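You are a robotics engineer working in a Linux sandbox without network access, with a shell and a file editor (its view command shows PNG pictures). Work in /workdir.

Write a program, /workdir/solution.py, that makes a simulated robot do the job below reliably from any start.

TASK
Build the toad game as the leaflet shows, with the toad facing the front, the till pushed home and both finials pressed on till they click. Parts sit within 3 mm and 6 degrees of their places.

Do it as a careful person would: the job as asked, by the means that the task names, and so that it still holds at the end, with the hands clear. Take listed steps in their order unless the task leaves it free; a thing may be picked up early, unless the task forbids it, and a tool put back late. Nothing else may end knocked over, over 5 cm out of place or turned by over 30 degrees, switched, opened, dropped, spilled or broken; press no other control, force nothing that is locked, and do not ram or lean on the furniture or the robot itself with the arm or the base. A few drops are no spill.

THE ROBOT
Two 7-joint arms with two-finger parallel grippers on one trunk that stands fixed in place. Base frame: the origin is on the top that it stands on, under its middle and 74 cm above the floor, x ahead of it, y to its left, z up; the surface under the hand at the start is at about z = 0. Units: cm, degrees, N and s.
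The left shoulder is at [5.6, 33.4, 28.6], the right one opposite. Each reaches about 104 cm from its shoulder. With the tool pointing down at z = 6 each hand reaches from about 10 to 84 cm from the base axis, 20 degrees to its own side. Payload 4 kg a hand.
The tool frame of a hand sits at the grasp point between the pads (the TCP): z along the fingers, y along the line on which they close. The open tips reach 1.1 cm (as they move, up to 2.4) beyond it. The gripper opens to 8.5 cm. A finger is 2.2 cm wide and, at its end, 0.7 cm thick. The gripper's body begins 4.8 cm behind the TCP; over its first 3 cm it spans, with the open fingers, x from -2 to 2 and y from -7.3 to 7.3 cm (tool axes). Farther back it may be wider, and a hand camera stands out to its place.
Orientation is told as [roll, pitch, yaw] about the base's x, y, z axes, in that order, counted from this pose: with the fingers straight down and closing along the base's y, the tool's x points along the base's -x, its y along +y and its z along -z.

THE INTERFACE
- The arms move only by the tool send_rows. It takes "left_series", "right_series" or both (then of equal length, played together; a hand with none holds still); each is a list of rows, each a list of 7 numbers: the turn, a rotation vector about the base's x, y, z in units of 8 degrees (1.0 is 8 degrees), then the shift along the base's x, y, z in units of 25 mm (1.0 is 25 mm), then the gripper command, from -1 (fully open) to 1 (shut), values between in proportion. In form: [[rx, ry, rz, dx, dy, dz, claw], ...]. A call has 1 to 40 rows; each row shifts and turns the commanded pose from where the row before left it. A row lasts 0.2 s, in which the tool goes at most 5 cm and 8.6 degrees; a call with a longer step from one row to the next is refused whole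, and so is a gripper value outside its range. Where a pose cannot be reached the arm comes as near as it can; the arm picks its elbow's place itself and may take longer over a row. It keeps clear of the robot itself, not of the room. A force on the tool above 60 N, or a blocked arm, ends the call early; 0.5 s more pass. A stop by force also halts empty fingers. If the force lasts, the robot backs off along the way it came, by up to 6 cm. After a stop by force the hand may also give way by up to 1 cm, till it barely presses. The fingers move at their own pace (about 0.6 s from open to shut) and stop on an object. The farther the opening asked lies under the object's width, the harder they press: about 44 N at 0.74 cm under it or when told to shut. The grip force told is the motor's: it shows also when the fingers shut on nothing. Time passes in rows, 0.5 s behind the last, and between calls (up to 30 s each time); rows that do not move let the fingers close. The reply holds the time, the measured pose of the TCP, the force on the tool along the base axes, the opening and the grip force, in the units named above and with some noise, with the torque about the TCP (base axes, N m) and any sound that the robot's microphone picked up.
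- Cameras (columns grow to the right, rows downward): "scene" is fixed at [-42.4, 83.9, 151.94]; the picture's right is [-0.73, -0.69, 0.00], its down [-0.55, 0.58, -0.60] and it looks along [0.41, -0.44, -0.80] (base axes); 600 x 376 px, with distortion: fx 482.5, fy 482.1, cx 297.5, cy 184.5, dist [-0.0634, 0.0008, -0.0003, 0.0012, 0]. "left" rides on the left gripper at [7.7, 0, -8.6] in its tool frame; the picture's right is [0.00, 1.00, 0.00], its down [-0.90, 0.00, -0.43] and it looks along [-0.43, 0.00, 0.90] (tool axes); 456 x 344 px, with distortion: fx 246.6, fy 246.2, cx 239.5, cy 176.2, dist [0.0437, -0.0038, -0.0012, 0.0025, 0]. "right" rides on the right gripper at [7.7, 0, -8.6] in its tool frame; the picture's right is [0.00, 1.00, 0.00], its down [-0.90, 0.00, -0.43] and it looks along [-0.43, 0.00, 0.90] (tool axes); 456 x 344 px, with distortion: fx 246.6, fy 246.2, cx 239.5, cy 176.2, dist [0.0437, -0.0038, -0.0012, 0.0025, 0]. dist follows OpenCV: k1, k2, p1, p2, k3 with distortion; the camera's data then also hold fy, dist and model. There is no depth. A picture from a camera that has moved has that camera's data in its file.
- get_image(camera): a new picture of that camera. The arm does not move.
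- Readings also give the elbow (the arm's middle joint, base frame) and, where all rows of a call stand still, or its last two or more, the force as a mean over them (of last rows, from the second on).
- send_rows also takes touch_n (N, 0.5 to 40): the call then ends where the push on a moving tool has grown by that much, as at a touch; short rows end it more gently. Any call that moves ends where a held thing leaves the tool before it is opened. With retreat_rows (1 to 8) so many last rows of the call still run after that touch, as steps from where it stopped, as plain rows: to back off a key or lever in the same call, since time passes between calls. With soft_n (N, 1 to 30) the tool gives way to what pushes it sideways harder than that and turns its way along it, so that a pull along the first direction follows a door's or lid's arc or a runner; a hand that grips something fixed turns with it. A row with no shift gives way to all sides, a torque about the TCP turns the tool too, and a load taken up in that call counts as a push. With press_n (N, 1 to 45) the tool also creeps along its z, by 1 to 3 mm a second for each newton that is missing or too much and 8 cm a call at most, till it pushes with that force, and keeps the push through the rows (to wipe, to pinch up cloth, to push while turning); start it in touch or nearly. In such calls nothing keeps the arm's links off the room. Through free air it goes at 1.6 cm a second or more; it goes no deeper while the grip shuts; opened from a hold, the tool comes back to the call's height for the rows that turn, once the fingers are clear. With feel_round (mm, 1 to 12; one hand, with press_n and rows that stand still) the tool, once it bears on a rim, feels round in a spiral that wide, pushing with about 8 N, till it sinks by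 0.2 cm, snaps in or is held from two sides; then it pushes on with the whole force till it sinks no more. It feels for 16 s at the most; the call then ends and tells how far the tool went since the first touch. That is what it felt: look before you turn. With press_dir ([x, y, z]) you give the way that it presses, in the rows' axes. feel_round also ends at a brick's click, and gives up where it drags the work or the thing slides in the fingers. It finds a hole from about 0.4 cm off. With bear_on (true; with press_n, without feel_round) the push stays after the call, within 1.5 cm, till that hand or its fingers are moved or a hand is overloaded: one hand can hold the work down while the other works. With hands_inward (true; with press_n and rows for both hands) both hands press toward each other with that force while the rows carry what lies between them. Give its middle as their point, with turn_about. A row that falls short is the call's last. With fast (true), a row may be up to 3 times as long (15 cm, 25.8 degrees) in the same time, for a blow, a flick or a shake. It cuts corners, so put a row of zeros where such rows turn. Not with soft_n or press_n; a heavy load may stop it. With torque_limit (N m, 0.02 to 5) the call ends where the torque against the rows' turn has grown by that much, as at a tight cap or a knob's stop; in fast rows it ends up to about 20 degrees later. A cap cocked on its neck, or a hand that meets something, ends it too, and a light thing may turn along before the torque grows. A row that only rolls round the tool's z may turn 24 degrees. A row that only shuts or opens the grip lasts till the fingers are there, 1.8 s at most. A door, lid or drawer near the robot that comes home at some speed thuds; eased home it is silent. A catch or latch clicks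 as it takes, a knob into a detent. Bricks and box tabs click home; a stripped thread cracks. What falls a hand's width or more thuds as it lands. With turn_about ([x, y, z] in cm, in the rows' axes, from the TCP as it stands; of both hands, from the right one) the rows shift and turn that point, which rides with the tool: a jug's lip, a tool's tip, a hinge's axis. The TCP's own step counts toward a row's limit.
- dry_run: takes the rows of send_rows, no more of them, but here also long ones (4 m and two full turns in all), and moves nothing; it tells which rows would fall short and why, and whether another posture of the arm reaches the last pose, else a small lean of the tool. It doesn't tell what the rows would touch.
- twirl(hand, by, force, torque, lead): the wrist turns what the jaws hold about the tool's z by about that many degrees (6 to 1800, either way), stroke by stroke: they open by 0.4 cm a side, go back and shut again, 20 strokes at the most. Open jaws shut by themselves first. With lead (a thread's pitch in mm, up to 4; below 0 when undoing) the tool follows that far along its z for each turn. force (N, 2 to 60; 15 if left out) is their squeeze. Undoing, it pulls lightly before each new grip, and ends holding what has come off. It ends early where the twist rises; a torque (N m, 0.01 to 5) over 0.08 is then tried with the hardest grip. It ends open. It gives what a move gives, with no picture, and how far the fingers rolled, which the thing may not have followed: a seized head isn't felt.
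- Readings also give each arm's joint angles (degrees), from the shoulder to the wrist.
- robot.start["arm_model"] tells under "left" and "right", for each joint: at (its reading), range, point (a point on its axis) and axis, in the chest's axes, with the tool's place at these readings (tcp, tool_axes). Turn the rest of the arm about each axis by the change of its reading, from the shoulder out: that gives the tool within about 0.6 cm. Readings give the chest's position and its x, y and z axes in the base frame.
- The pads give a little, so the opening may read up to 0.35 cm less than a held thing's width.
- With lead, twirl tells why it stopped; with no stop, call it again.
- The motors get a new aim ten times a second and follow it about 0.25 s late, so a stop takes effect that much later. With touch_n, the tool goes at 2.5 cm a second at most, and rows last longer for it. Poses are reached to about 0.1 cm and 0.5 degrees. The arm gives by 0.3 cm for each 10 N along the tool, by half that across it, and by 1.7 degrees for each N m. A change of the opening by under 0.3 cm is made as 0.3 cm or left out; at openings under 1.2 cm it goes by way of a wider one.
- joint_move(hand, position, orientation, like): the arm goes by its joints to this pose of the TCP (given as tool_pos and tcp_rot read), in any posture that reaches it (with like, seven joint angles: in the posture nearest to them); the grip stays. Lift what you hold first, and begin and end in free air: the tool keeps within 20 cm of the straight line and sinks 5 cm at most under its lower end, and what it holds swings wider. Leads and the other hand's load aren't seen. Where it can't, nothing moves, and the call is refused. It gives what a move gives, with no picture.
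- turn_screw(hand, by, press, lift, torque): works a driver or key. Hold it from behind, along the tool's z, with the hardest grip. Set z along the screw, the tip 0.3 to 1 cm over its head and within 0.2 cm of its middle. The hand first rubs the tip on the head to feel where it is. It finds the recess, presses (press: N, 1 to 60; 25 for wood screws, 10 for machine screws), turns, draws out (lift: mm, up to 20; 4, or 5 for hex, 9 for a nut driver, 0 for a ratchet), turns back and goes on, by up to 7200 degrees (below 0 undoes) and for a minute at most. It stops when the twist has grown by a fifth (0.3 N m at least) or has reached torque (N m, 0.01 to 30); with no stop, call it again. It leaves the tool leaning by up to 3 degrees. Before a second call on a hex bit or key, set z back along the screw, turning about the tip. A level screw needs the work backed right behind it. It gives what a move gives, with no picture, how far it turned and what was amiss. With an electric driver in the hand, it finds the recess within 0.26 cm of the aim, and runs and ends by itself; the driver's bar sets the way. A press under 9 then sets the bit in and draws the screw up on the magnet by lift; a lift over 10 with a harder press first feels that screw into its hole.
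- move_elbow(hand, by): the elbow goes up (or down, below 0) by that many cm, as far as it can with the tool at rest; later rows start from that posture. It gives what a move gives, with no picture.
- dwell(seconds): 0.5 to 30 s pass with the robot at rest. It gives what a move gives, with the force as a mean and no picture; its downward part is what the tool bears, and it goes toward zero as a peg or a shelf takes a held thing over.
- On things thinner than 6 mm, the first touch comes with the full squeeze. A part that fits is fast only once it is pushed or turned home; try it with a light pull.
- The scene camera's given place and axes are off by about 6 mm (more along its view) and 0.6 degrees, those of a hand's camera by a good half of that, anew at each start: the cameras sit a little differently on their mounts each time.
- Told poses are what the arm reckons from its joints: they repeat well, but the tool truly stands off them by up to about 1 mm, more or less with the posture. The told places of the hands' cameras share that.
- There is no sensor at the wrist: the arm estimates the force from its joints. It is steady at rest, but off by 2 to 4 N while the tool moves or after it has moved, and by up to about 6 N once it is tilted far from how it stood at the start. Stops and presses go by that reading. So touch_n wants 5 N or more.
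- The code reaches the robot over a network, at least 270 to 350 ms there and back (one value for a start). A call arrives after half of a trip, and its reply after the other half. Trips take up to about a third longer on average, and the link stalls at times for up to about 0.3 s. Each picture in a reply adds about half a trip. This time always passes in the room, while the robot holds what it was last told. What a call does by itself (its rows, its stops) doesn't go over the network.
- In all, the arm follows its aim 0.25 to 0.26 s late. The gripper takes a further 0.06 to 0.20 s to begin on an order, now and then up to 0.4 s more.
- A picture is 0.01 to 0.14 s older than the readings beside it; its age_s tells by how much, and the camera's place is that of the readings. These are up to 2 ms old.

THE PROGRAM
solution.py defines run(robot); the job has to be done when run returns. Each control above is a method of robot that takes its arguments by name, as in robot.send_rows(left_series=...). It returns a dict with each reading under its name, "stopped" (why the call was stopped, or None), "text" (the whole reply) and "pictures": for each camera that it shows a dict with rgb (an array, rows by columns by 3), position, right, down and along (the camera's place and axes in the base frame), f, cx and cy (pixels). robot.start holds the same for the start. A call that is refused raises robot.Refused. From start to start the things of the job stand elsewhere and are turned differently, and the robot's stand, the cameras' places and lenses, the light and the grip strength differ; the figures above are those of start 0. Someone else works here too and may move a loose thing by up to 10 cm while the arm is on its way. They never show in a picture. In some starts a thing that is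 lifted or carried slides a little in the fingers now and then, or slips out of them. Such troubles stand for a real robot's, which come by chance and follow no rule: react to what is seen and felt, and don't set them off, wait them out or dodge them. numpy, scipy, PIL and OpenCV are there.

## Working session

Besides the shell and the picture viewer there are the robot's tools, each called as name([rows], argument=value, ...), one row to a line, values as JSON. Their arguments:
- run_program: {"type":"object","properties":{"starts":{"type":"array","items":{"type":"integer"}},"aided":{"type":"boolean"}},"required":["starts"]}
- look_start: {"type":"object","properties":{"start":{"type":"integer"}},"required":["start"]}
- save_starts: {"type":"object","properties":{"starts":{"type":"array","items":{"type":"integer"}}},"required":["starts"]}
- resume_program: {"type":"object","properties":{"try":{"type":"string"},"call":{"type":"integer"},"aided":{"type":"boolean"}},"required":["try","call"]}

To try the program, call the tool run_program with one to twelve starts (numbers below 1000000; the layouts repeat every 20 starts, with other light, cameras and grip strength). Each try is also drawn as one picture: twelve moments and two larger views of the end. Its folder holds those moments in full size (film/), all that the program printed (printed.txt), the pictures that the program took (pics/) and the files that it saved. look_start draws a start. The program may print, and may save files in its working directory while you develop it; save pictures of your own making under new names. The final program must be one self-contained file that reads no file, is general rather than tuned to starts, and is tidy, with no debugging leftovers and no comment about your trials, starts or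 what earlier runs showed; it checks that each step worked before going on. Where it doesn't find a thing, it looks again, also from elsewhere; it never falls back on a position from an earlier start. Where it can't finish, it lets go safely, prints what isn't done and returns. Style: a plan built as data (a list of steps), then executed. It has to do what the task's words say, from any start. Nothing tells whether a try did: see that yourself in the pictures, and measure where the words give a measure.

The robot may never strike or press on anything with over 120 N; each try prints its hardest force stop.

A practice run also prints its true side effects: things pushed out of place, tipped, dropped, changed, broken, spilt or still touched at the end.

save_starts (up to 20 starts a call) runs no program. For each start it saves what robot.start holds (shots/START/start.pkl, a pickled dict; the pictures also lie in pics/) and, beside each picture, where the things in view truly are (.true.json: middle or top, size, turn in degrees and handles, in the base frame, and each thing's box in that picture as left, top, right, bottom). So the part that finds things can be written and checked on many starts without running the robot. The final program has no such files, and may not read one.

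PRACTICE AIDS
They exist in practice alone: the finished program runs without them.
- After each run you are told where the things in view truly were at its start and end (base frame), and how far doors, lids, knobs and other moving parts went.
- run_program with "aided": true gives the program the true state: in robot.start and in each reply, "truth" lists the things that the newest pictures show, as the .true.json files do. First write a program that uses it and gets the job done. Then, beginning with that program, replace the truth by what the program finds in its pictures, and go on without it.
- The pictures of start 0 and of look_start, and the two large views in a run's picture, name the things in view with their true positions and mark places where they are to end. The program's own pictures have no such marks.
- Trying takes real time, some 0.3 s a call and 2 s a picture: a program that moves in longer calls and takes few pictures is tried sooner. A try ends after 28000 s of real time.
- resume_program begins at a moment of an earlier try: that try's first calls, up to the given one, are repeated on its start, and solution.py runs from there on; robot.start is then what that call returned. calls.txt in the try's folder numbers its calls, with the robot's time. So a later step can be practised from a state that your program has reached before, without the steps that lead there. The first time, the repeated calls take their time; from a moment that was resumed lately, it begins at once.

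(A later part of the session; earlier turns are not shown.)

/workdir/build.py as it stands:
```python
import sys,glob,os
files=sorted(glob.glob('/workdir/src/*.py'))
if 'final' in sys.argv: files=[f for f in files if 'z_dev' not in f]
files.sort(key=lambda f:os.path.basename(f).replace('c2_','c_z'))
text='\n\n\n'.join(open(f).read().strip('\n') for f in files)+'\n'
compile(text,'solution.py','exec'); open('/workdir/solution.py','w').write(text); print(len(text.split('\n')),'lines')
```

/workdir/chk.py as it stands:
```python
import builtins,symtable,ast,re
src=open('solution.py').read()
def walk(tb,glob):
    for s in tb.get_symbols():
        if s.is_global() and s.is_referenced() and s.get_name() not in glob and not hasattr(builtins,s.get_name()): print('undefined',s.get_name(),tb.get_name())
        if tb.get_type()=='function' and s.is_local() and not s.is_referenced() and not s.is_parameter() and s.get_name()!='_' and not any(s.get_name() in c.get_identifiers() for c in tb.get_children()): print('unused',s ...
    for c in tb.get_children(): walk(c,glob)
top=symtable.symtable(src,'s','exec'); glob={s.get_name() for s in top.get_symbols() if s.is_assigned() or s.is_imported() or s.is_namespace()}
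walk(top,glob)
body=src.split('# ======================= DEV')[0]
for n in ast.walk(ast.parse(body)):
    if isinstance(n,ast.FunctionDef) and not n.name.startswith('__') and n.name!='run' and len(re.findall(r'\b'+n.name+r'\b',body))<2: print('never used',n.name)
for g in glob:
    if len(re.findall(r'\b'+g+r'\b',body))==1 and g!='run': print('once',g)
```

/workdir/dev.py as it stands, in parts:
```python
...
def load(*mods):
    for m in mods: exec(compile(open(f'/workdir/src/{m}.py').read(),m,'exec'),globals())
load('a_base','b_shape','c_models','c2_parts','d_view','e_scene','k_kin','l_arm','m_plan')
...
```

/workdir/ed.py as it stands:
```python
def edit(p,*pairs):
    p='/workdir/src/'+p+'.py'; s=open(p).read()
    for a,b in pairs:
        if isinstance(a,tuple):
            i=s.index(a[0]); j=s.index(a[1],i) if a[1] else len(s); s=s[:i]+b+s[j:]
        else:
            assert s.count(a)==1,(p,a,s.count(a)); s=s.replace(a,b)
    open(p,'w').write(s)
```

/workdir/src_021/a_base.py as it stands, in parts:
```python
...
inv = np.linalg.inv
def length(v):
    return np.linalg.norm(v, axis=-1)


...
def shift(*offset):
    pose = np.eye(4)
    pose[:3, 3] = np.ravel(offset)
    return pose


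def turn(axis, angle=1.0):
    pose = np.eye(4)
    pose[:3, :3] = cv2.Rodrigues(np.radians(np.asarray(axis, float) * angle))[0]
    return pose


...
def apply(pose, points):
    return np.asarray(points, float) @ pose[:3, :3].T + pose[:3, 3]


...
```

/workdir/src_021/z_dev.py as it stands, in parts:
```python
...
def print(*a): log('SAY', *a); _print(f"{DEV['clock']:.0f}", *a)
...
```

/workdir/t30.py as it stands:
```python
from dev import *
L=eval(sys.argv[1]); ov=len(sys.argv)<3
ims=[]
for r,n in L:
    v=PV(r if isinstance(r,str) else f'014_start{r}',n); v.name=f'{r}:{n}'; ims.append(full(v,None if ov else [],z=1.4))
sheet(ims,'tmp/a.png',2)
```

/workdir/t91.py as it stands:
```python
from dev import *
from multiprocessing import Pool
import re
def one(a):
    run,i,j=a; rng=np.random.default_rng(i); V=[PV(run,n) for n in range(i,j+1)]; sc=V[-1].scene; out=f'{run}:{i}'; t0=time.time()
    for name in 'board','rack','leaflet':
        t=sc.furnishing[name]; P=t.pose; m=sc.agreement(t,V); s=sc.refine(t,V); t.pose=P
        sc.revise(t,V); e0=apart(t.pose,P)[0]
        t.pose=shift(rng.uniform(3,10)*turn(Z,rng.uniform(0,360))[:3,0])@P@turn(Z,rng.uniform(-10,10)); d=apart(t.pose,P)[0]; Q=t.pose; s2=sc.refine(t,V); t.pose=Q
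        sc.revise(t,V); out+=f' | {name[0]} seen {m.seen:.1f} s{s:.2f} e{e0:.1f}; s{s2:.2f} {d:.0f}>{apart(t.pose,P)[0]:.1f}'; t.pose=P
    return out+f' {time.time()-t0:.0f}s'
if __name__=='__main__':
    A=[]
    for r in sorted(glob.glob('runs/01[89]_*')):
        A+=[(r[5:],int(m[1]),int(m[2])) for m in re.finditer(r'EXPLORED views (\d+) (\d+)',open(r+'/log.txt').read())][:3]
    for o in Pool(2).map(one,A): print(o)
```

```bash
cd /workdir && export OMP_NUM_THREADS=1 && sed -i "s#open(f'/workdir/src/{m}.py')#open(f'/workdir/{os.environ.get(\"SRC\",\"src\")}/{m}.py')#" dev.py && head -4 dev.py | cut -c1-200 && SRC=src_021 python t73.py "018_start[67][34]"; grep -E "FOUND|EXPLORED|SAY|PICK side" runs/018_start73/log.txt | cut -c1-200; python t30.py "[('018_start73',58),('018_start73',59),('018_start73',60),('018_start73',61)]"
```

```text
import os,pickle,glob,json,sys,time
def load(*mods):
    for m in mods: exec(compile(open(f'/workdir/{os.environ.get("SRC","src")}/{m}.py').read(),m,'exec'),globals())
load('a_base','b_shape','c_models','c2_parts','d_view','e_scene','k_kin','l_arm','m_plan')
8_start64 28 bridge [ 37.1 -13.3   2.7] t0 y-1:  L err 0.08 dt 0 dy 0 sup 0.80  1s
8_start64 50 side wall [34.  17.1  3.8] t0 y-13:  L err 0.04 dt 0 dy 0 sup 0.85  1s
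8_start64 82 till [ 32.  -11.8   2.3] t0 y-116:  L err 0.82 dt 0 dy 0 sup 0.51 BAD 10s
8_start64 93 till [50.9  8.3  1.5] t0 y175:  L err 0.09 dt 0 dy -0 sup 0.76  3s
8_start73 28 bridge [ 39.  -21.8   1.5] t90 y37:  L err 0.05 dt 0 dy -0 sup 0.80  1s
8_start73 53 side wall [42.8 18.7  3.8] t0 y3:  L err 0.16 dt 0 dy 0 sup 0.84  1s
8_start73 58 side wall [34.  24.   4.6] t9 y0:  T err 1.80 dt 149 dy 3 sup 0.77 BAD 12s
143#58 SAY toad: it doesn't face the front
262#128 SAY left bridge: dev drop
278#136 EXPLORED views 28 31 2s
278#136 FOUND bridge [39.0 -21.8 1.5] tilt 90 level true [([39.0, -21.8, 1.5], 90, 37.0)]
488#248 PICK side wall left g [0] 0.8  cost 1.4 open 2.4 [34.1 29.2 4.6] level lean 0
511#261 SAY left side wall: dev drop
541#274 EXPLORED views 53 56 2s
541#274 FOUND side wall [42.8 18.9 3.8] tilt 0 level true [([42.8, 18.7, 3.8], 0, 3.0)]
541#274 PICK side wall left g [0] 0.8  cost 4.2 open 1.4 [34.1 23.7 4.6] level lean 0
560#283 SAY left side wall: the fingers didn't get hold of the side wall
582#294 EXPLORED views 58 61 12s
582#294 FOUND side wall [35.1 23.9 3.2] tilt 158  true [([34.0, 24.0, 4.6], 9, 0.0)]
582#294 PICK side wall left g [2] 0.8 rough cost 5.5 open 1.4 [42.8 18.9 3.8] level lean 0
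655#317 PICK side wall left g [0] 0.8  cost 3.3 open 2.4 [55.0 12.0 3.8] level lean 0
734#360 PICK side wall left g [8] 0.8 rough cost 3.3 open 2.4 [35.1 23.9 3.2]  lean 26
756#370 SAY right side wall: the side wall can't be brought on as it is held
781#382 PICK side wall left g [0] 0.8  cost 1.3 open 2.4 [53.5 13.4 3.8] level lean 0
1059#536 SAY The toad game is built.
```

View /workdir/tmp/a.png

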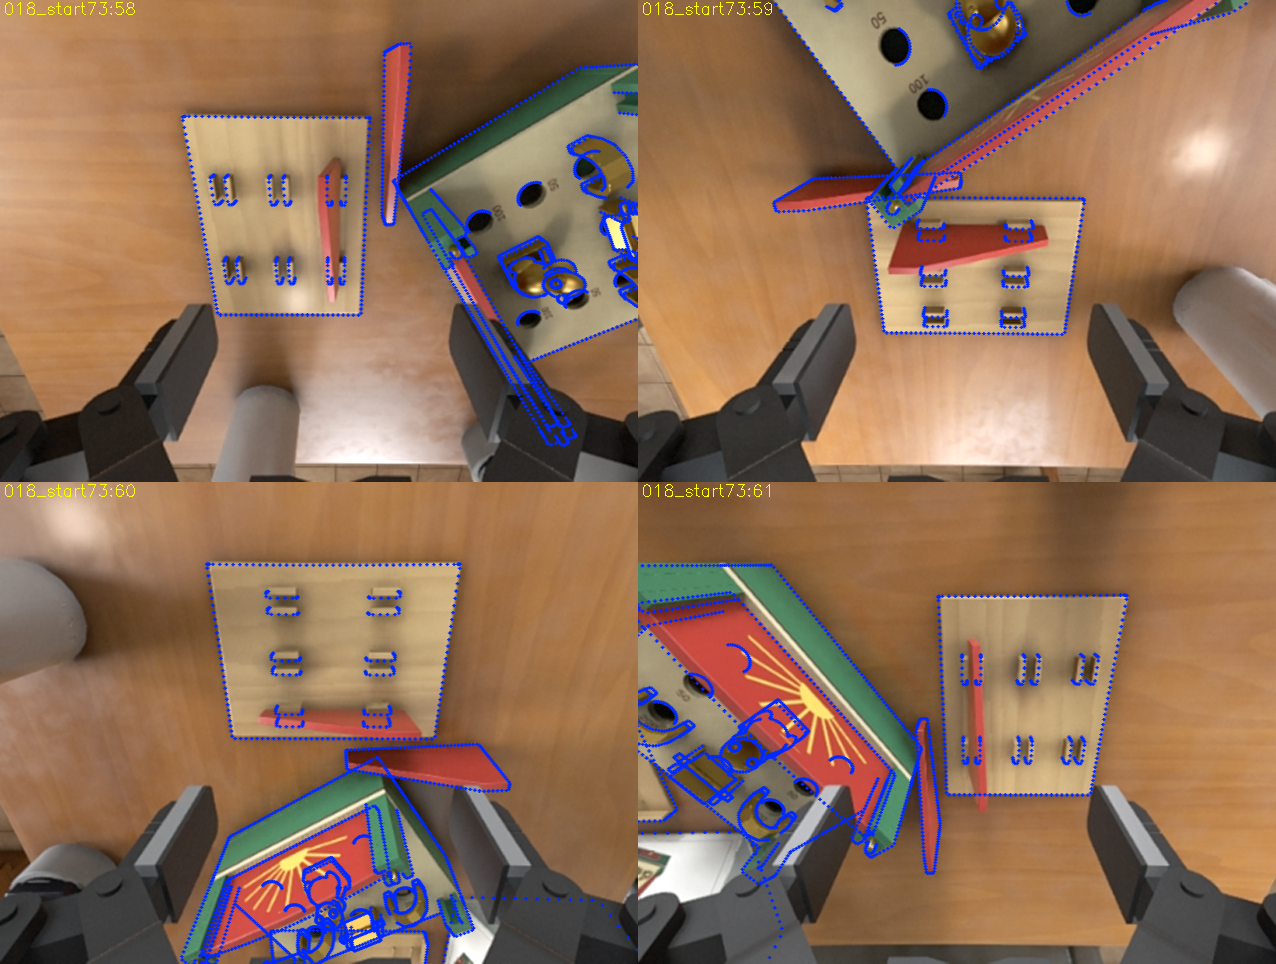

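```bash
cd /workdir && export OMP_NUM_THREADS=1 && python - <<'E'
from ed import edit
edit('z_dev',("RESUME = '/workdir/runs/019_start118/state312.pkl'","RESUME = None"))
E
sed -i 's/sc.revise(t,V)/sc.revise(t.kind,V)/g' t91.py; python build.py && python chk.py | grep -v unused; awk 'length>120' src/[a-o]*.py; timeout 500 python t91.py | cut -c1-200
```

```text
2465 lines
018_start60:26 | b seen 2.5 s0.66 e0.2; s0.29 6>0.2 | r seen 0.4 s0.41 e0.0; s0.05 8>0.6 | l seen 0.2 s0.84 e0.0; s0.03 7>7.4 2s
018_start60:52 | b seen 0.3 s0.75 e0.0; s0.05 7>7.3 | r seen 2.7 s0.59 e0.1; s0.33 3>0.1 | l seen 0.0 s0.82 e0.0; s0.44 6>5.8 2s
018_start60:64 | b seen 0.0 s0.00 e0.0; s0.03 10>9.6 | r seen 3.5 s0.90 e0.1; s0.03 5>0.1 | l seen 0.0 s0.73 e0.0; s0.00 10>9.9 2s
018_start64:28 | b seen 2.7 s0.67 e0.0; s0.04 9>0.0 | r seen 0.1 s0.48 e0.0; s0.27 3>3.2 | l seen 0.2 s0.94 e0.0; s0.06 9>9.1 1s
018_start64:50 | b seen 0.1 s0.41 e0.0; s0.13 9>8.5 | r seen 3.0 s0.69 e0.2; s0.13 10>0.2 | l seen 0.0 s0.85 e0.0; s0.07 3>3.5 1s
018_start64:82 | b seen 3.4 s0.73 e0.0; s0.05 10>0.0 | r seen 0.6 s0.56 e0.0; s0.06 10>9.9 | l seen 0.1 s0.86 e0.0; s0.08 5>4.6 1s
018_start68:28 | b seen 2.8 s0.86 e0.1; s0.03 9>0.1 | r seen 0.0 s0.00 e0.0; s0.00 3>3.2 | l seen 0.2 s0.08 e0.0; s0.04 9>9.1 1s
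018_start68:50 | b seen 0.1 s0.75 e0.0; s0.00 9>8.5 | r seen 3.4 s0.74 e0.1; s0.15 10>0.1 | l seen 0.0 s0.02 e0.0; s0.02 3>3.5 1s
018_start72:28 | b seen 2.8 s0.84 e0.0; s0.03 9>0.0 | r seen 0.0 s0.00 e0.0; s0.00 3>3.2 | l seen 0.2 s0.92 e0.0; s0.08 9>9.1 1s
018_start72:33 | b seen 2.8 s0.79 e0.0; s0.03 6>0.0 | r seen 0.0 s0.00 e0.0; s0.10 5>4.8 | l seen 0.2 s0.89 e0.0; s0.04 8>8.3 1s
018_start72:55 | b seen 0.1 s0.74 e0.0; s0.00 9>8.8 | r seen 2.9 s0.76 e0.1; s0.43 5>0.1 | l seen 0.0 s0.84 e0.0; s0.00 8>7.9 1s
018_start73:28 | b seen 2.9 s0.75 e0.1; s0.04 9>0.1 | r seen 0.0 s0.00 e0.0; s0.00 3>3.2 | l seen 0.2 s0.87 e0.0; s0.16 9>9.1 1s
018_start73:53 | b seen 0.7 s0.65 e0.6; s0.38 3>3.1 | r seen 2.8 s0.64 e0.1; s0.06 10>0.1 | l seen 0.0 s0.93 e0.0; s0.01 9>8.7 1s
018_start73:58 | b seen 0.1 s0.51 e0.0; s0.00 5>5.2 | r seen 3.9 s0.87 e0.1; s0.05 4>0.1 | l seen 0.0 s0.56 e0.0; s0.03 5>5.1 1s
018_start76:22 | b seen 2.9 s0.83 e0.1; s0.07 6>0.2 | r seen 0.0 s0.00 e0.0; s0.00 8>7.6 | l seen 0.2 s0.96 e0.0; s0.06 9>9.0 1s
018_start76:29 | b seen 2.5 s0.79 e0.2; s0.31 3>0.2 | r seen 0.5 s0.45 e0.0; s0.09 5>4.9 | l seen 0.1 s0.92 e0.0; s0.02 6>5.8 1s
018_start76:41 | b seen 2.6 s0.73 e0.1; s0.02 10>0.1 | r seen 0.0 s0.00 e0.0; s0.00 9>8.8 | l seen 0.2 s0.93 e0.0; s0.02 7>6.6 1s
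018_start81:24 | b seen 2.8 s0.68 e0.0; s0.04 5>0.0 | r seen 0.0 s0.00 e0.0; s0.01 7>6.5 | l seen 0.2 s0.92 e0.0; s0.12 9>9.1 1s
018_start81:58 | b seen 1.3 s0.74 e0.4; s0.04 5>0.5 | r seen 2.7 s0.63 e0.2; s0.03 4>0.2 | l seen 0.0 s0.76 e0.0; s0.02 5>5.1 2s
018_start81:72 | b seen 0.5 s0.55 e0.0; s0.36 9>8.9 | r seen 3.7 s0.78 e0.2; s0.37 4>0.2 | l seen 0.0 s0.69 e0.0; s0.01 7>7.0 2s
018_start83:22 | b seen 3.1 s0.67 e0.1; s0.04 6>0.1 | r seen 0.0 s0.00 e0.0; s0.00 8>7.6 | l seen 0.2 s0.86 e0.0; s0.06 9>9.0 1s
018_start83:36 | b seen 0.0 s0.00 e0.0; s0.00 4>4.3 | r seen 2.9 s0.65 e0.1; s0.04 6>0.1 | l seen 0.0 s0.00 e0.0; s0.00 7>6.7 1s
018_start86:39 | b seen 1.1 s0.74 e0.7; s0.17 7>0.7 | r seen 2.5 s0.70 e0.3; s0.06 5>0.3 | l seen 0.0 s0.89 e0.0; s0.39 4>4.1 2s
018_start86:66 | b seen 2.9 s0.78 e0.0; s0.02 9>0.0 | r seen 0.0 s0.00 e0.0; s0.00 7>7.4 | l seen 0.3 s0.83 e0.0; s0.05 4>3.7 1s
018_start91:24 | b seen 2.5 s0.62 e0.1; s0.03 5>0.1 | r seen 0.0 s0.39 e0.0; s0.02 7>6.5 | l seen 0.3 s0.49 e0.0; s0.05 9>9.1 1s
018_start91:29 | b seen 2.6 s0.70 e0.2; s0.42 3>0.2 | r seen 0.0 s0.02 e0.0; s0.00 5>4.9 | l seen 0.3 s0.56 e0.0; s0.06 6>5.8 1s
018_start91:39 | b seen 2.8 s0.70 e0.1; s0.03 7>0.1 | r seen 0.0 s0.00 e0.0; s0.01 5>5.1 | l seen 0.2 s0.63 e0.0; s0.10 4>4.1 1s
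018_start95:24 | b seen 2.8 s0.74 e0.1; s0.04 5>0.1 | r seen 0.1 s0.33 e0.0; s0.04 7>6.5 | l seen 0.3 s0.89 e0.0; s0.08 9>9.1 1s
018_start95:42 | b seen 0.0 s0.00 e0.0; s0.00 8>8.4 | r seen 2.9 s0.62 e0.1; s0.04 8>0.1 | l seen 0.0 s0.77 e0.0; s0.02 8>8.3 1s
018_start95:50 | b seen 1.0 s0.55 e0.3; s0.05 9>8.5 | r seen 1.1 s0.65 e0.4; s0.23 10>0.4 | l seen 0.1 s1.05 e0.0; s0.13 3>3.5 2s
019_start102:63 | b seen 3.9 s0.76 e0.0; s0.42 7>0.2 | r seen 0.0 s0.00 e0.0; s0.00 7>6.5 | l seen 0.1 s0.90 e0.0; s0.21 6>5.6 1s
019_start103:22 | b seen 3.0 s0.80 e0.1; s0.06 6>0.1 | r seen 0.0 s0.00 e0.0; s0.00 8>7.6 | l seen 0.2 s0.95 e0.0; s0.04 9>9.0 1s
019_start107:18 | b seen 2.6 s0.71 e0.1; s0.19 6>0.1 | r seen 0.1 s0.49 e0.0; s0.29 4>3.6 | l seen 0.3 s0.87 e0.0; s0.09 8>7.5 2s
019_start107:35 | b seen 0.0 s0.00 e0.0; s0.00 5>5.4 | r seen 2.9 s0.65 e0.3; s0.05 10>0.3 | l seen 0.0 s0.00 e0.0; s0.00 6>6.2 2s
019_start107:76 | b seen 3.9 s0.78 e0.1; s0.51 9>0.2 | r seen 0.0 s0.00 e0.0; s0.00 8>8.0 | l seen 0.1 s0.88 e0.0; s0.04 7>6.9 1s
019_start109:67 | b seen 2.8 s0.75 e0.1; s0.04 6>0.1 | r seen 0.0 s0.00 e0.0; s0.00 5>5.1 | l seen 0.3 s0.83 e0.0; s0.10 5>5.2 1s
019_start109:78 | b seen 2.2 s0.79 e0.1; s0.03 6>0.1 | r seen 0.0 s0.00 e0.0; s0.00 9>8.9 | l seen 0.2 s0.82 e0.0; s0.04 6>5.7 1s
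019_start109:87 | b seen 3.8 s0.62 e0.2; s0.05 7>0.2 | r seen 0.0 s0.00 e0.0; s0.00 6>6.4 | l seen 0.2 s0.85 e0.0; s0.11 7>6.8 1s
019_start112:60 | b seen 1.0 s0.70 e0.6; s0.12 5>0.6 | r seen 2.8 s0.86 e0.1; s0.04 10>0.1 | l seen 0.1 s0.91 e0.0; s0.33 10>9.8 1s
019_start115:62 | b seen 2.9 s0.73 e0.1; s0.21 7>0.1 | r seen 0.0 s0.00 e0.0; s0.00 5>5.0 | l seen 0.2 s0.89 e0.0; s0.04 7>6.6 1s
019_start117:61 | b seen 2.6 s0.64 e0.1; s0.11 6>0.1 | r seen 0.0 s0.00 e0.0; s0.00 8>8.0 | l seen 0.4 s0.08 e0.0; s0.06 10>10.0 2s
019_start117:65 | b seen 2.6 s0.64 e0.1; s0.37 3>0.1 | r seen 0.0 s0.00 e0.0; s0.00 5>4.6 | l seen 0.4 s0.08 e0.0; s0.10 5>5.0 2s
019_start117:69 | b seen 2.6 s0.69 e0.1; s0.19 7>0.1 | r seen 0.0 s0.00 e0.0; s0.00 8>8.1 | l seen 0.4 s0.08 e0.0; s0.06 7>6.8 1s
019_start118:46 | b seen 0.0 s0.00 e0.0; s0.00 9>9.3 | r seen 4.0 s0.84 e0.2; s0.05 7>0.2 | l seen 0.0 s0.45 e0.0; s0.00 7>7.4 2s
019_start119:24 | b seen 2.3 s0.69 e0.1; s0.03 5>0.1 | r seen 0.6 s0.66 e0.0; s0.05 7>0.4 | l seen 0.2 s0.20 e0.0; s0.06 9>9.1 2s
019_start119:59 | b seen 2.4 s0.76 e0.1; s0.02 7>0.1 | r seen 0.0 s0.00 e0.0; s0.00 6>5.6 | l seen 0.2 s0.90 e0.0; s0.08 3>3.0 1s
```

```bash
cd /workdir && export OMP_NUM_THREADS=1 && timeout 560 python t5.py "range(20)" | cut -c1-220
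```

```text
0 9s 
1 8s fin:rg0w2.4 3.2 o1.0
2 11s fin:rg5w2.4 5.1/36>45 table@[ 39. -32.   1.] | til:rg1w1.6 4.1/8>8
3 10s fin:rg5w2.4 6.5/36>45 table@[ 39. -36.   1.]
4 6s til:rg1w1.6 3.6/8>8
5 8s til:rg1w1.6 4.4/8>8
6 8s bri:rg6w1.4 3.6 o0.6 | SHIFT 3.0 | til:rg1w1.6 3.5/8>8
7 7s fin:rg4w2.4 5.8/36>45 o1.0 table@[ 39. -40.   1.] | til:rg1w1.6 3.3/8>8
8 6s til:rg1w1.6 3.5/8>8
9 17s fin:rg5w2.4 6.7/29>45 table@[ 39. -40.   1.] | fin:rg10w2.4 7.1/1>1 o0.6 table@[ 38. -39.   1.] | fin:rg5w2.4 4.8/36>45 table@[ 39. -40.   1.] | til:rg5w3.7 3.0/15>15 table@[ 38. -39.   0.]
10 7s til:rg5w3.7 3.5/15>15 table@[ 42. -43.   0.]
11 5s til:rg1w1.6 3.2/8>8
12 14s mil:rg8w2.2 3.4 | fin:rg4w2.4 6.9/36>45 table@[ 39. -45.   1.] | fin:rg9w2.4 7.5/28>53 table@[39. -7.  1.] | SHIFT 3.0 | til:rg5w3.7 3.5/15>15 table@[42.  1.  0.]
13 6s 
14 7s til:rg5w3.7 3.7/15>15 table@[ 29. -28.   0.]
15 10s fin:rg14w3.25 7.0/1>11 table@[ 38. -39.   1.] | fin:rg5w2.4 4.8/36>45 table@[ 39. -40.   1.] | til:rg5w3.7 3.1/15>15 table@[ 38. -39.   0.]
16 6s til:rg5w3.7 3.5/15>15 table@[ 38. -39.   0.]
17 6s til:rg5w3.7 3.0/15>15 table@[ 38. -47.   0.]
18 9s fin:rg0w2.4 3.6 o1.0
19 12s fin:rg4w2.4 6.2/36>45 table@[ 43. -49.   1.] | fin:rg4w2.4 5.5/36>45 o1.0 table@[ 39. -17.   1.] | til:rg5w3.7 3.9/15>15 table@[ 39. -14.   0.]
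```

run_program(starts=[120,122,123,126,129,131,132,134,135,137,138,139], aided=true)

```text
start 120: the program ran to its end; ended at 764 s after 409 calls; force stops 0; side effects: none; picture: runs/022_start120/film.png
truly, at the start (base frame, cm): toad game cabinet middle [30.1, 14.0, 7.9], turned 175.0 degrees; back wall middle [34.0, 44.5, 5.0], turned 0.0 degrees; side wall middle [34.0, 39.0, 4.6], turned 0.0 degrees; side wall middle [34.0, 33.5, 4.6], turned 0.0 degrees; brass toad middle [35.9, -7.6, 3.5], turned 39.0 degrees; brass mill middle [42.5, -6.0, 1.9], turned -90.0 degrees; brass bridge middle [36.7, -13.2, 2.7], turned 0.0 degrees; brass bridge middle [36.7, -18.4, 2.7], turned 0.0 degrees; score till middle [26.4, -11.4, 2.3], turned 179.0 degrees; brass finial middle [43.0, -14.5, 2.4], turned -90.0 degrees; brass finial middle [43.0, -19.0, 2.4], turned -90.0 degrees; toad game leaflet middle [58.9, -12.5, 13.3], turned -88.0 degrees; brass parts board middle [34.5, -12.0, 1.0], turned -90.0 degrees; wall board rack middle [34.0, 39.0, 1.1], turned -90.0 degrees
truly, at the end (base frame, cm): toad game cabinet middle [30.2, 13.9, 7.9], turned 175.0 degrees; back wall middle [29.5, 6.0, 11.2], turned -5.0 degrees; side wall middle [20.3, 14.7, 10.8], turned -95.0 degrees; side wall middle [40.1, 13.0, 10.8], turned -95.0 degrees; brass toad middle [30.0, 11.6, 9.1], turned 175.0 degrees; brass mill middle [30.6, 18.5, 8.8], turned -5.0 degrees; brass bridge middle [36.5, 17.6, 8.3], turned 175.0 degrees; brass bridge middle [24.5, 18.7, 8.3], turned 175.0 degrees; score till middle [30.8, 21.2, 2.9], turned 175.0 degrees; brass finial middle [39.3, 5.2, 16.6], turned 3.0 degrees; brass finial middle [19.6, 6.9, 16.6],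 turned -154.0 degrees; wall board rack middle [34.0, 39.0, 1.1], turned -90.0 degrees
764 The toad game is built.

start 122: the program ran to its end; ended at 864 s after 433 calls; force stops 0; side effects: none; picture: runs/022_start122/film.png
truly, at the start (base frame, cm): toad game cabinet middle [24.7, 15.4, 7.9], turned -174.0 degrees; back wall middle [29.0, 44.5, 5.0], turned 0.0 degrees; side wall middle [29.0, 39.0, 4.6], turned 0.0 degrees; side wall middle [29.0, 33.5, 4.6], turned 0.0 degrees; brass toad middle [30.9, -6.3, 3.5], turned -92.0 degrees; brass mill middle [37.3, -6.5, 1.9], turned -92.0 degrees; brass bridge middle [31.3, -13.5, 2.7], turned -2.0 degrees; brass bridge middle [32.0, -20.1, 2.7], turned 42.0 degrees; score till middle [22.7, -12.1, 2.3], turned -92.0 degrees; brass finial middle [37.4, -12.4, 1.9], turned 163.0 degrees; brass finial middle [37.5, -19.5, 2.4], turned -92.0 degrees; toad game leaflet middle [57.1, -19.0, 13.3], turned -88.0 degrees; brass parts board middle [29.2, -12.3, 1.0], turned -92.0 degrees; wall board rack middle [29.0, 39.0, 1.1], turned -90.0 degrees
truly, at the end (base frame, cm): toad game cabinet middle [24.6, 15.3, 7.9], turned -175.0 degrees; back wall middle [25.3, 7.5, 11.2], turned 5.0 degrees; side wall middle [34.5, 16.2, 10.8], turned -85.0 degrees; side wall middle [14.6, 14.5, 10.8], turned -85.0 degrees; brass toad middle [24.7, 13.0, 9.1], turned -175.0 degrees; brass mill middle [24.2, 20.0, 8.8], turned -175.0 degrees; brass bridge middle [30.2, 20.0, 8.3], turned -175.0 degrees; brass bridge middle [18.2, 19.0, 8.3], turned 5.0 degrees; score till middle [24.0, 22.6, 2.9], turned -175.0 degrees; brass finial middle [15.3, 6.7, 16.6], turned 103.0 degrees; brass finial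 middle [35.1, 8.3, 16.6], turned 2.0 degrees; wall board rack middle [29.0, 38.9, 1.1], turned -90.0 degrees; dispenser bottle middle [51.0, -85.0, 50.9], turned -90.0 degrees
864 The toad game is built.

start 123: the program ran to its end; ended at 926 s after 460 calls; force stops 0; side effects: none; picture: runs/022_start123/film.png
truly, at the start (base frame, cm): toad game cabinet middle [37.0, 8.6, 7.9], turned -15.0 degrees; back wall middle [34.0, 39.5, 5.0], turned 0.0 degrees; side wall middle [34.0, 34.0, 4.6], turned 0.0 degrees; side wall middle [34.0, 28.5, 4.6], turned 0.0 degrees; brass toad middle [36.1, -11.0, 3.5], turned -90.0 degrees; brass mill middle [42.5, -11.0, 1.9], turned -90.0 degrees; brass bridge middle [36.7, -18.2, 2.7], turned 0.0 degrees; brass bridge middle [35.2, -25.5, 2.7], turned -11.0 degrees; score till middle [25.9, -15.6, 2.3], turned 102.0 degrees; brass finial middle [41.8, -18.1, 1.9], turned -98.0 degrees; brass finial middle [43.0, -24.0, 2.4], turned -90.0 degrees; toad game leaflet middle [59.9, -27.3, 13.3], turned -90.0 degrees; brass parts board middle [34.5, -17.0, 1.0], turned -90.0 degrees; wall board rack middle [34.0, 34.0, 1.1], turned -90.0 degrees
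truly, at the end (base frame, cm): toad game cabinet middle [37.0, 8.6, 7.9], turned -16.0 degrees; back wall middle [39.2, 16.3, 11.2], turned -16.0 degrees; side wall middle [46.6, 6.0, 10.8], turned 74.0 degrees; side wall middle [27.5, 11.3, 10.8], turned 74.0 degrees; brass toad middle [37.7, 11.0, 9.1], turned -16.0 degrees; brass mill middle [35.8, 4.2, 8.8], turned 164.0 degrees; brass bridge middle [30.0, 6.2, 8.3], turned 164.0 degrees; brass bridge middle [41.6, 3.0, 8.3], turned 165.0 degrees; score till middle [35.0, 1.6, 2.9], turned -16.0 degrees; brass finial middle [48.7, 13.6, 16.6], turned 145.0 degrees; brass finial middle [29.6, 18.9, 16.6], turned 163.0 degrees; wall board rack middle [34.0, 33.9, 1.1], turned -90.0 degrees; toad game leaflet middle [59.9, -27.3, 13.3], turned -90.0 degrees
630 left finial: the left finial won't go in
926 The toad game is built.

start 126: the program ran to its end; ended at 875 s after 446 calls; force stops 0; side effects: none; picture: runs/022_start126/film.png
truly, at the start (base frame, cm): toad game cabinet middle [32.1, 9.0, 7.9], turned 178.0 degrees; back wall middle [34.0, 34.5, 5.0], turned 0.0 degrees; side wall middle [34.0, 29.0, 4.6], turned 0.0 degrees; side wall middle [34.0, 23.5, 4.6], turned 0.0 degrees; brass toad middle [37.7, -16.8, 3.5], turned -95.0 degrees; brass mill middle [44.1, -17.4, 1.9], turned -95.0 degrees; brass bridge middle [37.7, -24.0, 2.7], turned -5.0 degrees; brass bridge middle [36.9, -27.0, 2.7], turned -175.0 degrees; score till middle [29.1, -22.0, 2.3], turned -95.0 degrees; brass finial middle [43.8, -25.9, 2.4], turned -95.0 degrees; brass finial middle [43.4, -30.4, 2.4], turned -95.0 degrees; toad game leaflet middle [61.3, -24.8, 13.3], turned -91.0 degrees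; brass parts board middle [35.6, -22.6, 1.0], turned -95.0 degrees; wall board rack middle [34.0, 29.0, 1.1], turned -90.0 degrees
truly, at the end (base frame, cm): toad game cabinet middle [31.9, 5.7, 7.9], turned 178.0 degrees; back wall middle [31.6, -2.2, 11.2], turned -2.0 degrees; side wall middle [22.1, 6.1, 10.8], turned -92.0 degrees; side wall middle [41.7, 5.3, 10.8], turned -92.0 degrees; brass toad middle [31.8, 3.3, 9.1], turned 178.0 degrees; brass mill middle [32.1, 10.3, 8.8], turned -2.0 degrees; brass bridge middle [38.0, 9.7, 8.3], turned -2.0 degrees; brass bridge middle [26.1, 10.2, 8.3], turned 178.0 degrees; wall board rack middle [34.0, 29.0, 1.1], turned -90.0 degrees; brass parts board middle [35.6, -22.6, 1.0], turned -95.0 degrees
611 left finial: the fingers didn't get hold of the finial
874 The toad game is built.

start 129: the program ran to its end; ended at 1004 s after 496 calls; force stops 0; side effects: none; picture: runs/022_start129/film.png
truly, at the start (base frame, cm): toad game cabinet middle [31.9, 0.4, 7.9], turned 5.0 degrees; back wall middle [29.0, 34.5, 5.0], turned 0.0 degrees; side wall middle [29.0, 29.0, 4.6], turned 0.0 degrees; side wall middle [29.0, 23.5, 4.6], turned 0.0 degrees; brass toad middle [31.1, -16.0, 3.5], turned -90.0 degrees; brass mill middle [37.5, -16.0, 1.9], turned -90.0 degrees; brass bridge middle [33.4, -23.2, 2.7], turned 108.0 degrees; brass bridge middle [31.7, -28.4, 2.7], turned 0.0 degrees; score till middle [23.0, -22.0, 2.3], turned -90.0 degrees; brass finial middle [37.5, -26.5, 1.9], turned -159.0 degrees; brass finial middle [37.7, -30.6, 2.0], turned 55.0 degrees; toad game leaflet middle [56.3, -22.2, 13.3], turned -89.0 degrees; brass parts board middle [29.5, -22.0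, 1.0], turned -90.0 degrees
truly, at the end (base frame, cm): toad game cabinet middle [31.9, 0.4, 7.9], turned 5.0 degrees; back wall middle [31.3, 8.4, 11.2], turned 5.0 degrees; side wall middle [41.7, 1.3, 10.8], turned 95.0 degrees; side wall middle [22.0, -0.3, 10.8], turned 95.0 degrees; brass toad middle [31.8, 2.8, 9.1], turned 4.0 degrees; brass mill middle [32.4, -4.1, 8.8], turned 5.0 degrees; brass bridge middle [26.3, -4.3, 8.3], turned 4.0 degrees; brass bridge middle [38.2, -3.2, 8.3], turned 4.0 degrees; score till middle [32.5, -6.9, 2.9], turned 5.0 degrees; brass finial middle [41.2, 9.1, 16.6], turned 117.0 degrees; brass finial middle [21.4, 7.5, 16.6], turned -68.0 degrees; wall board rack middle [29.0, 29.1, 1.1], turned -90.0 degrees
701 right finial: the fingers didn't get hold of the finial
1004 The toad game is built.

start 131: the program ran to its end; ended at 923 s after 450 calls; force stops 0; side effects: none; picture: runs/022_start131/film.png
truly, at the start (base frame, cm): toad game cabinet middle [36.5, -0.8, 7.9], turned 95.0 degrees; back wall middle [34.0, 29.5, 5.0], turned 0.0 degrees; side wall middle [34.0, 24.0, 4.6], turned 0.0 degrees; side wall middle [34.0, 18.5, 4.6], turned 0.0 degrees; brass toad middle [37.4, -20.7, 3.5], turned -91.0 degrees; brass mill middle [43.8, -20.7, 1.9], turned -91.0 degrees; brass bridge middle [37.9, -27.9, 2.7], turned -1.0 degrees; brass bridge middle [37.8, -33.1, 2.7], turned -1.0 degrees; score till middle [29.2, -26.6, 2.3], turned -91.0 degrees; brass finial middle [44.2, -29.3, 2.4], turned -91.0 degrees; brass finial middle [44.1, -33.8, 2.4], turned -91.0 degrees; brass parts board middle [35.7, -26.7, 1.0], turned -91.0 degrees; toad game leaflet middle [61.1, -26.3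, 13.3], turned -90.0 degrees; wall board rack middle [34.0, 24.0, 1.1], turned -90.0 degrees
truly, at the end (base frame, cm): toad game cabinet middle [34.9, -1.0, 7.9], turned 95.0 degrees; back wall middle [27.1, -1.7, 11.2], turned 95.0 degrees; side wall middle [34.1, 8.8, 10.8], turned -175.0 degrees; side wall middle [35.8, -10.8, 10.8], turned -175.0 degrees; brass toad middle [32.6, -1.2, 9.1], turned 95.0 degrees; brass mill middle [39.5, -0.6, 8.8], turned -85.0 degrees; brass bridge middle [39.7, -6.6, 8.3], turned -85.0 degrees; brass bridge middle [38.6, 5.3, 8.3], turned 95.0 degrees; brass finial middle [27.9, -11.6, 16.6], turned -115.0 degrees; brass finial middle [26.2, 8.1, 16.6], turned -2.0 degrees; brass parts board middle [35.7, -26.7, 1.0], turned -91.0 degrees; wall board rack middle [34.0, 23.9, 1.1], turned -90.0 degrees
771 till: the fingers didn't get hold of the till
812 till: the fingers didn't get hold of the till
923 The toad game is built.

start 132: the program ran to its end; ended at 1131 s after 538 calls; force stops 0; side effects: none; picture: runs/022_start132/film.png
truly, at the start (base frame, cm): toad game cabinet middle [21.8, -0.2, 7.9], turned -92.0 degrees; back wall middle [29.0, 29.5, 5.0], turned 0.0 degrees; side wall middle [29.0, 24.0, 4.6], turned 0.0 degrees; side wall middle [29.0, 18.5, 4.6], turned 0.0 degrees; brass toad middle [31.9, -21.4, 3.5], turned -96.0 degrees; brass mill middle [38.2, -22.0, 1.9], turned -96.0 degrees; brass bridge middle [31.8, -28.6, 2.7], turned -6.0 degrees; brass bridge middle [31.2, -33.8, 2.7], turned -6.0 degrees; score till middle [23.2, -26.5, 2.3], turned -96.0 degrees; brass finial middle [37.3, -27.0, 1.9], turned 132.0 degrees; brass finial middle [38.9, -32.1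, 1.9], turned -11.0 degrees; toad game leaflet middle [56.4, -31.3, 13.3], turned -92.0 degrees
truly, at the end (base frame, cm): toad game cabinet middle [25.2, -0.2, 7.9], turned -92.0 degrees; back wall middle [33.1, -0.4, 11.2], turned 88.0 degrees; side wall middle [24.9, -10.1, 10.8], turned -2.0 degrees; side wall middle [25.5, 9.6, 10.8], turned -2.0 degrees; brass toad middle [27.6, -0.3, 9.1], turned -92.0 degrees; brass mill middle [20.6, -0.2, 8.8], turned 88.0 degrees; brass bridge middle [21.2, 5.8, 8.3], turned 88.0 degrees; brass bridge middle [20.8, -6.0, 8.3], turned 88.0 degrees; score till middle [17.9, -0.1, 2.9], turned -92.0 degrees; brass finial middle [33.4, 9.4, 16.6], turned 129.0 degrees; brass finial middle [32.8, -10.4, 16.6], turned 98.0 degrees; toad game leaflet middle [56.4, -31.3, 13.3], turned -92.0 degrees; brass parts board middle [29.7, -27.2, 1.0], turned -96.0 degrees; wall board rack middle [29.0, 24.0, 1.1], turned -90.0 degrees
1131 The toad game is built.

start 134: the program ran to its end; ended at 832 s after 419 calls; force stops 0; side effects: none; picture: runs/022_start134/film.png
truly, at the start (base frame, cm): toad game cabinet middle [30.7, -1.0, 7.9], turned -167.0 degrees; back wall middle [29.0, 29.5, 5.0], turned 0.0 degrees; side wall middle [29.0, 24.0, 4.6], turned 0.0 degrees; side wall middle [29.0, 18.5, 4.6], turned 0.0 degrees; brass toad middle [31.9, -21.1, 3.5], turned -88.0 degrees; brass mill middle [38.3, -20.9, 1.9], turned -88.0 degrees; brass bridge middle [32.7, -28.3, 2.7], turned 2.0 degrees; brass bridge middle [32.9, -33.5, 2.7], turned 2.0 degrees; score till middle [24.0, -27.3, 2.3], turned -88.0 degrees; brass finial middle [39.1, -29.4, 2.4], turned -88.0 degrees; brass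 finial middle [39.2, -33.9, 2.4], turned -88.0 degrees; toad game leaflet middle [55.6, -27.2, 13.3], turned -91.0 degrees; brass parts board middle [30.5, -27.1, 1.0], turned -88.0 degrees
truly, at the end (base frame, cm): toad game cabinet middle [30.7, -1.1, 7.9], turned -167.0 degrees; back wall middle [32.6, -8.8, 11.2], turned 13.0 degrees; side wall middle [21.0, -3.4, 10.8], turned -77.0 degrees; side wall middle [40.4, 1.2, 10.8], turned -76.0 degrees; brass toad middle [31.3, -3.4, 9.1], turned -167.0 degrees; brass mill middle [29.6, 3.5, 8.8], turned -167.0 degrees; brass bridge middle [35.5, 4.4, 8.3], turned -167.0 degrees; brass bridge middle [23.9, 1.7, 8.3], turned 13.0 degrees; score till middle [29.1, 6.1, 2.9], turned -167.0 degrees; brass finial middle [22.9, -11.0, 16.6], turned -69.0 degrees; toad game leaflet middle [55.6, -27.2, 13.3], turned -91.0 degrees; brass parts board middle [30.5, -27.1, 1.0], turned -88.0 degrees; wall board rack middle [29.0, 24.0, 1.1], turned -90.0 degrees
832 The toad game is built.

start 135: the program ran to its end; ended at 903 s after 465 calls; force stops 0; side effects: none; picture: runs/022_start135/film.png
truly, at the start (base frame, cm): toad game cabinet middle [32.2, 4.3, 7.9], turned -21.0 degrees; back wall middle [34.0, 34.5, 5.0], turned 0.0 degrees; side wall middle [34.0, 29.0, 4.6], turned 0.0 degrees; side wall middle [34.0, 23.5, 4.6], turned 0.0 degrees; brass toad middle [36.9, -17.3, 3.5], turned -90.0 degrees; brass mill middle [43.3, -17.4, 1.9], turned -90.0 degrees; brass bridge middle [37.4, -24.5, 2.7], turned 0.0 degrees; brass bridge middle [37.4, -29.7, 2.7], turned 0.0 degrees; score till middle [26.9, -24.3, 2.3], turned 10.0 degrees; brass finial middle [43.7, -25.9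, 2.4], turned -90.0 degrees; brass finial middle [44.8, -32.0, 2.1], turned -80.0 degrees; toad game leaflet middle [60.1, -27.4, 13.3], turned -96.0 degrees; brass parts board middle [35.2, -23.3, 1.0], turned -90.0 degrees; wall board rack middle [34.0, 29.0, 1.1], turned -90.0 degrees
truly, at the end (base frame, cm): toad game cabinet middle [32.2, 4.3, 7.9], turned -21.0 degrees; back wall middle [35.1, 11.8, 11.2], turned -21.0 degrees; side wall middle [41.5, 0.9, 10.8], turned 69.0 degrees; side wall middle [23.0, 7.9, 10.8], turned 69.0 degrees; brass toad middle [33.1, 6.7, 9.1], turned -21.0 degrees; brass mill middle [30.5, 0.0, 8.8], turned -21.0 degrees; brass bridge middle [25.1, 2.6, 8.3], turned 159.0 degrees; brass bridge middle [36.3, -1.6, 8.3], turned -21.0 degrees; score till middle [29.6, -2.5, 2.9], turned -21.0 degrees; brass finial middle [25.8, 15.3, 16.6], turned -128.0 degrees; brass finial middle [44.3, 8.2, 16.6], turned 12.0 degrees; wall board rack middle [34.0, 29.0, 1.1], turned -90.0 degrees; toad game leaflet middle [60.1, -27.4, 13.3], turned -96.0 degrees; brass parts board middle [35.2, -23.3, 1.0], turned -90.0 degrees
903 The toad game is built.

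start 137: the program ran to its end; ended at 883 s after 449 calls; force stops 0; side effects: none; picture: runs/022_start137/film.png
truly, at the start (base frame, cm): toad game cabinet middle [30.8, -1.7, 7.9], turned -95.0 degrees; back wall middle [34.0, 29.5, 5.0], turned 0.0 degrees; side wall middle [34.0, 24.0, 4.6], turned 0.0 degrees; side wall middle [34.0, 18.5, 4.6], turned 0.0 degrees; brass toad middle [36.1, -21.0, 3.5], turned -90.0 degrees; brass mill middle [42.5, -21.0, 1.9], turned -90.0 degrees; brass bridge middle [38.2, -27.3, 2.7], turned -6.0 degrees; brass bridge middle [36.7, -33.4, 2.7], turned 0.0 degrees; score till middle [28.0, -27.0, 2.3], turned -90.0 degrees; brass finial middle [43.0, -29.5, 2.4], turned -90.0 degrees; brass finial middle [43.0, -34.0, 2.4], turned -90.0 degrees; toad game leaflet middle [58.8, -36.6, 13.3], turned -91.0 degrees; brass parts board middle [34.5, -27.0, 1.0], turned -90.0 degrees; wall board rack middle [34.0, 24.0, 1.1], turned -90.0 degrees
truly, at the end (base frame, cm): toad game cabinet middle [30.8, -1.7, 7.9], turned -95.0 degrees; back wall middle [38.7, -2.4, 11.2], turned 85.0 degrees; side wall middle [29.8, -11.6, 10.8], turned -5.0 degrees; side wall middle [31.8, 8.2, 10.8], turned -5.0 degrees; brass toad middle [33.1, -1.9, 9.1], turned -95.0 degrees; brass mill middle [26.2, -1.2, 8.8], turned -96.0 degrees; brass bridge middle [27.1, 4.6, 8.3], turned -96.0 degrees; brass bridge middle [26.0, -7.3, 8.3], turned 85.0 degrees; score till middle [23.5, -1.0, 2.9], turned -95.0 degrees; brass finial middle [37.7, -12.3, 16.6], turned -55.0 degrees; brass finial middle [39.6, 7.4, 16.6], turned -159.0 degrees; toad game leaflet middle [58.8, -36.6, 13.3], turned -91.0 degrees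; brass parts board middle [34.5, -27.0, 1.0], turned -90.0 degrees; wall board rack middle [34.0, 24.0, 1.1], turned -90.0 degrees
883 The toad game is built.

start 138: the program ran to its end; ended at 770 s after 408 calls; force stops 0; side effects: none; picture: runs/022_start138/film.png
truly, at the start (base frame, cm): toad game cabinet middle [34.3, 14.5, 7.9], turned -96.0 degrees; back wall middle [34.0, 44.5, 5.0], turned 0.0 degrees; side wall middle [34.0, 39.0, 4.6], turned 0.0 degrees; side wall middle [34.0, 33.5, 4.6], turned 0.0 degrees; brass toad middle [37.5, -7.0, 3.5], turned -93.0 degrees; brass mill middle [43.9, -7.3, 1.9], turned -93.0 degrees; brass bridge middle [36.9, -13.5, 2.7], turned 79.0 degrees; brass bridge middle [37.5, -19.5, 2.7], turned -3.0 degrees; score till middle [29.1, -12.7, 2.3], turned -93.0 degrees; brass finial middle [44.0, -15.9, 2.4], turned -93.0 degrees; brass finial middle [43.8, -20.3, 2.4], turned -93.0 degrees; toad game leaflet middle [61.0, -18.5, 13.3], turned -92.0 degrees; wall board rack middle [34.0, 39.0, 1.1], turned -90.0 degrees; brass parts board middle [35.6, -13.0, 1.0], turned -93.0 degrees
truly, at the end (base frame, cm): toad game cabinet middle [34.4, 14.6, 7.9], turned -95.0 degrees; back wall middle [42.3, 13.9, 11.2], turned 85.0 degrees; side wall middle [33.5, 4.7, 10.8], turned -5.0 degrees; side wall middle [35.2, 24.5, 10.8], turned -5.0 degrees; brass toad middle [36.7, 14.4, 9.1], turned -96.0 degrees; brass mill middle [29.8, 15.1, 8.8], turned 84.0 degrees; brass bridge middle [30.7, 21.0, 8.3], turned 85.0 degrees; brass bridge middle [29.6, 9.0, 8.3], turned 85.0 degrees; score till middle [27.1, 15.2, 2.9], turned -95.0 degrees; brass finial middle [41.3, 4.0, 16.6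], turned 9.0 degrees; brass finial middle [43.1, 23.7, 16.6], turned 173.0 degrees; wall board rack middle [34.0, 39.0, 1.1], turned -90.0 degrees
769 The toad game is built.

start 139: the program ran to its end; ended at 993 s after 473 calls; force stops 0; side effects: none; picture: runs/022_start139/film.png
truly, at the start (base frame, cm): toad game cabinet middle [25.5, -5.5, 7.9], turned -116.0 degrees; back wall middle [34.0, 24.5, 5.0], turned 0.0 degrees; side wall middle [34.0, 19.0, 4.6], turned 0.0 degrees; side wall middle [34.0, 13.5, 4.6], turned 0.0 degrees; brass toad middle [37.0, -26.2, 3.5], turned -92.0 degrees; brass mill middle [43.4, -26.5, 1.9], turned -92.0 degrees; brass bridge middle [37.3, -33.4, 2.7], turned -2.0 degrees; brass bridge middle [37.4, -36.8, 2.7], turned -7.0 degrees; score till middle [28.7, -31.9, 2.3], turned -92.0 degrees; brass finial middle [42.8, -32.9, 1.9], turned -84.0 degrees; brass finial middle [43.0, -50.0, 1.1], turned -60.0 degrees; toad game leaflet middle [60.0, -31.6, 13.3], turned -90.0 degrees; brass parts board middle [35.2, -32.1, 1.0], turned -92.0 degrees; wall board rack middle [34.0, 19.0, 1.1], turned -90.0 degrees
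truly, at the end (base frame, cm): toad game cabinet middle [25.6, -5.6, 7.9], turned -116.0 degrees; back wall middle [32.6, -9.0, 11.2], turned 64.0 degrees; side wall middle [21.2, -14.5, 10.8], turned -26.0 degrees; side wall middle [29.9, 3.3, 10.8], turned -26.0 degrees; brass toad middle [27.7, -6.6, 9.1], turned -117.0 degrees; brass mill middle [21.4, -3.5, 8.8], turned 64.0 degrees; brass bridge middle [24.4, 1.6, 8.3], turned 64.0 degrees; brass bridge middle [19.1, -9.1, 8.3], turned 64.0 degrees; score till middle [19.0, -2.4, 2.9], turned -116.0 degrees; brass finial middle [28.3, -17.9, 16.6], turned 22.0 degrees; brass finial middle [37.0, -0.2, 16.6], turned 15.0 degrees; brass parts board middle [35.2, -32.1, 1.0], turned -92.0 degrees; toad game leaflet middle [60.0, -31.6, 13.3], turned -90.0 degrees
992 The toad game is built.
```

```bash
cd /workdir && export OMP_NUM_THREADS=1 && cp -r src src_022 && cat > t96.py <<'E'
from dev import *
SE={'brass toad':[(0,2.4,9.1)],'brass mill':[(0,-4.6,8.8)],'brass bridge':[(-6,-4.2,8.3),(6,-4.2,8.3)],'back wall':[(0,7.9,11.15)],'side wall':[(-9.9,0,10.8),(9.9,0,10.8)],'brass finial':[(-9.9,7.9,16.6),(9.9,7.9,16.6)],'score till':[(0,-7.3,2.9)]}
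for run in sorted(glob.glob('runs/'+sys.argv[1])):
    fs=sorted(glob.glob(run+'/v*.pkl'))[-2:]; out={}
    for f in fs:
        T=pickle.load(open(f,'rb'))['truth']; c=[t for t in T if 'cabinet' in t['name']]
        if not c: continue
        C=shift(*c[0]['centre'][:2],0)@turn(Z,c[0]['yaw'])
        for t in T:
            if t['name'] in SE:
                p=apply(inv(C),t['centre']); d=length(np.array(SE[t['name']])-p); out[t['name'].split()[-1][:3]+str(d.argmin())+('b' if 'back' in t['name'] else '')]=f"{d.min():.2f}/{t['tilt']}"
    print(run[5:],len(out),' '.join(f'{k}:{v}' for k,v in out.items()))
E
python t96.py "022_*"; ls runs/022_start126/film
```

```text
022_start120 10 wal0b:0.06/0 wal1:0.07/0 wal0:0.05/0 toa0:0.09/0 mil0:0.02/45 bri0:0.06/0 bri1:0.13/0 til0:0.05/0 fin0:0.08/0 fin1:0.05/0
022_start122 10 wal0b:0.09/0 wal0:0.05/0 wal1:0.15/0 toa0:0.14/0 mil0:0.12/45 bri0:0.01/0 bri1:0.07/0 til0:0.05/0 fin1:0.18/0 fin0:0.05/0
022_start123 10 wal0b:0.12/0 wal1:0.15/0 wal0:0.03/0 toa0:0.10/0 mil0:0.07/45 bri0:0.08/0 bri1:0.09/0 til0:0.02/0 fin1:0.13/0 fin0:0.07/0
022_start126 10 wal0b:0.06/0 wal1:0.11/0 wal0:0.11/0 toa0:0.02/0 mil0:0.04/45 bri0:0.04/0 bri1:0.11/0 til0:0.15/0 fin1:0.06/0 fin0:0.06/0
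022_start129 10 wal0b:0.17/0 wal1:0.07/0 wal0:0.17/0 toa0:0.11/0 mil0:0.13/45 bri0:0.01/0 bri1:0.07/0 til0:0.05/0 fin1:0.13/0 fin0:0.11/0
022_start131 10 wal0b:0.09/0 wal1:0.09/0 wal0:0.07/0 toa0:0.09/0 mil0:0.02/45 bri0:0.09/0 bri1:0.06/0 til0:0.05/0 fin0:0.05/0 fin1:0.08/0
022_start132 10 wal0b:0.09/0 wal1:0.05/0 wal0:0.10/0 toa0:0.02/0 mil0:0.16/45 bri0:0.14/0 bri1:0.05/0 til0:0.15/0 fin0:0.04/0 fin1:0.06/0
022_start134 10 wal0b:0.13/0 wal1:0.09/0 wal0:0.09/0 toa0:0.07/0 mil0:0.13/45 bri0:0.12/0 bri1:0.06/0 til0:0.10/0 fin0:0.10/0 fin1:0.07/0
022_start135 10 wal0b:0.15/0 wal1:0.16/0 wal0:0.07/0 toa0:0.16/0 mil0:0.05/45 bri0:0.07/0 bri1:0.17/0 til0:0.02/0 fin0:0.08/0 fin1:0.08/0
022_start137 10 wal0b:0.06/0 wal1:0.14/0 wal0:0.14/0 toa0:0.09/0 mil0:0.10/45 bri0:0.06/0 bri1:0.09/0 til0:0.07/0 fin1:0.12/0 fin0:0.10/0
022_start138 10 wal0b:0.06/0 wal1:0.05/0 wal0:0.07/0 toa0:0.09/0 mil0:0.10/45 bri0:0.07/0 bri1:0.09/0 til0:0.05/0 fin1:0.12/0 fin0:0.08/0
022_start139 10 wal0b:0.13/0 wal1:0.06/0 wal0:0.04/0 toa0:0.08/0 mil0:0.11/45 bri0:0.06/0 bri1:0.11/0 til0:0.04/0 fin1:0.09/0 fin0:0.05/0
00_0s.png
01_37s.png
02_80s.png
03_135s.png
04_171s.png
05_217s.png
06_290s.png
07_359s.png
08_445s.png
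09_550s.png
10_717s.png
11_875s.png
```

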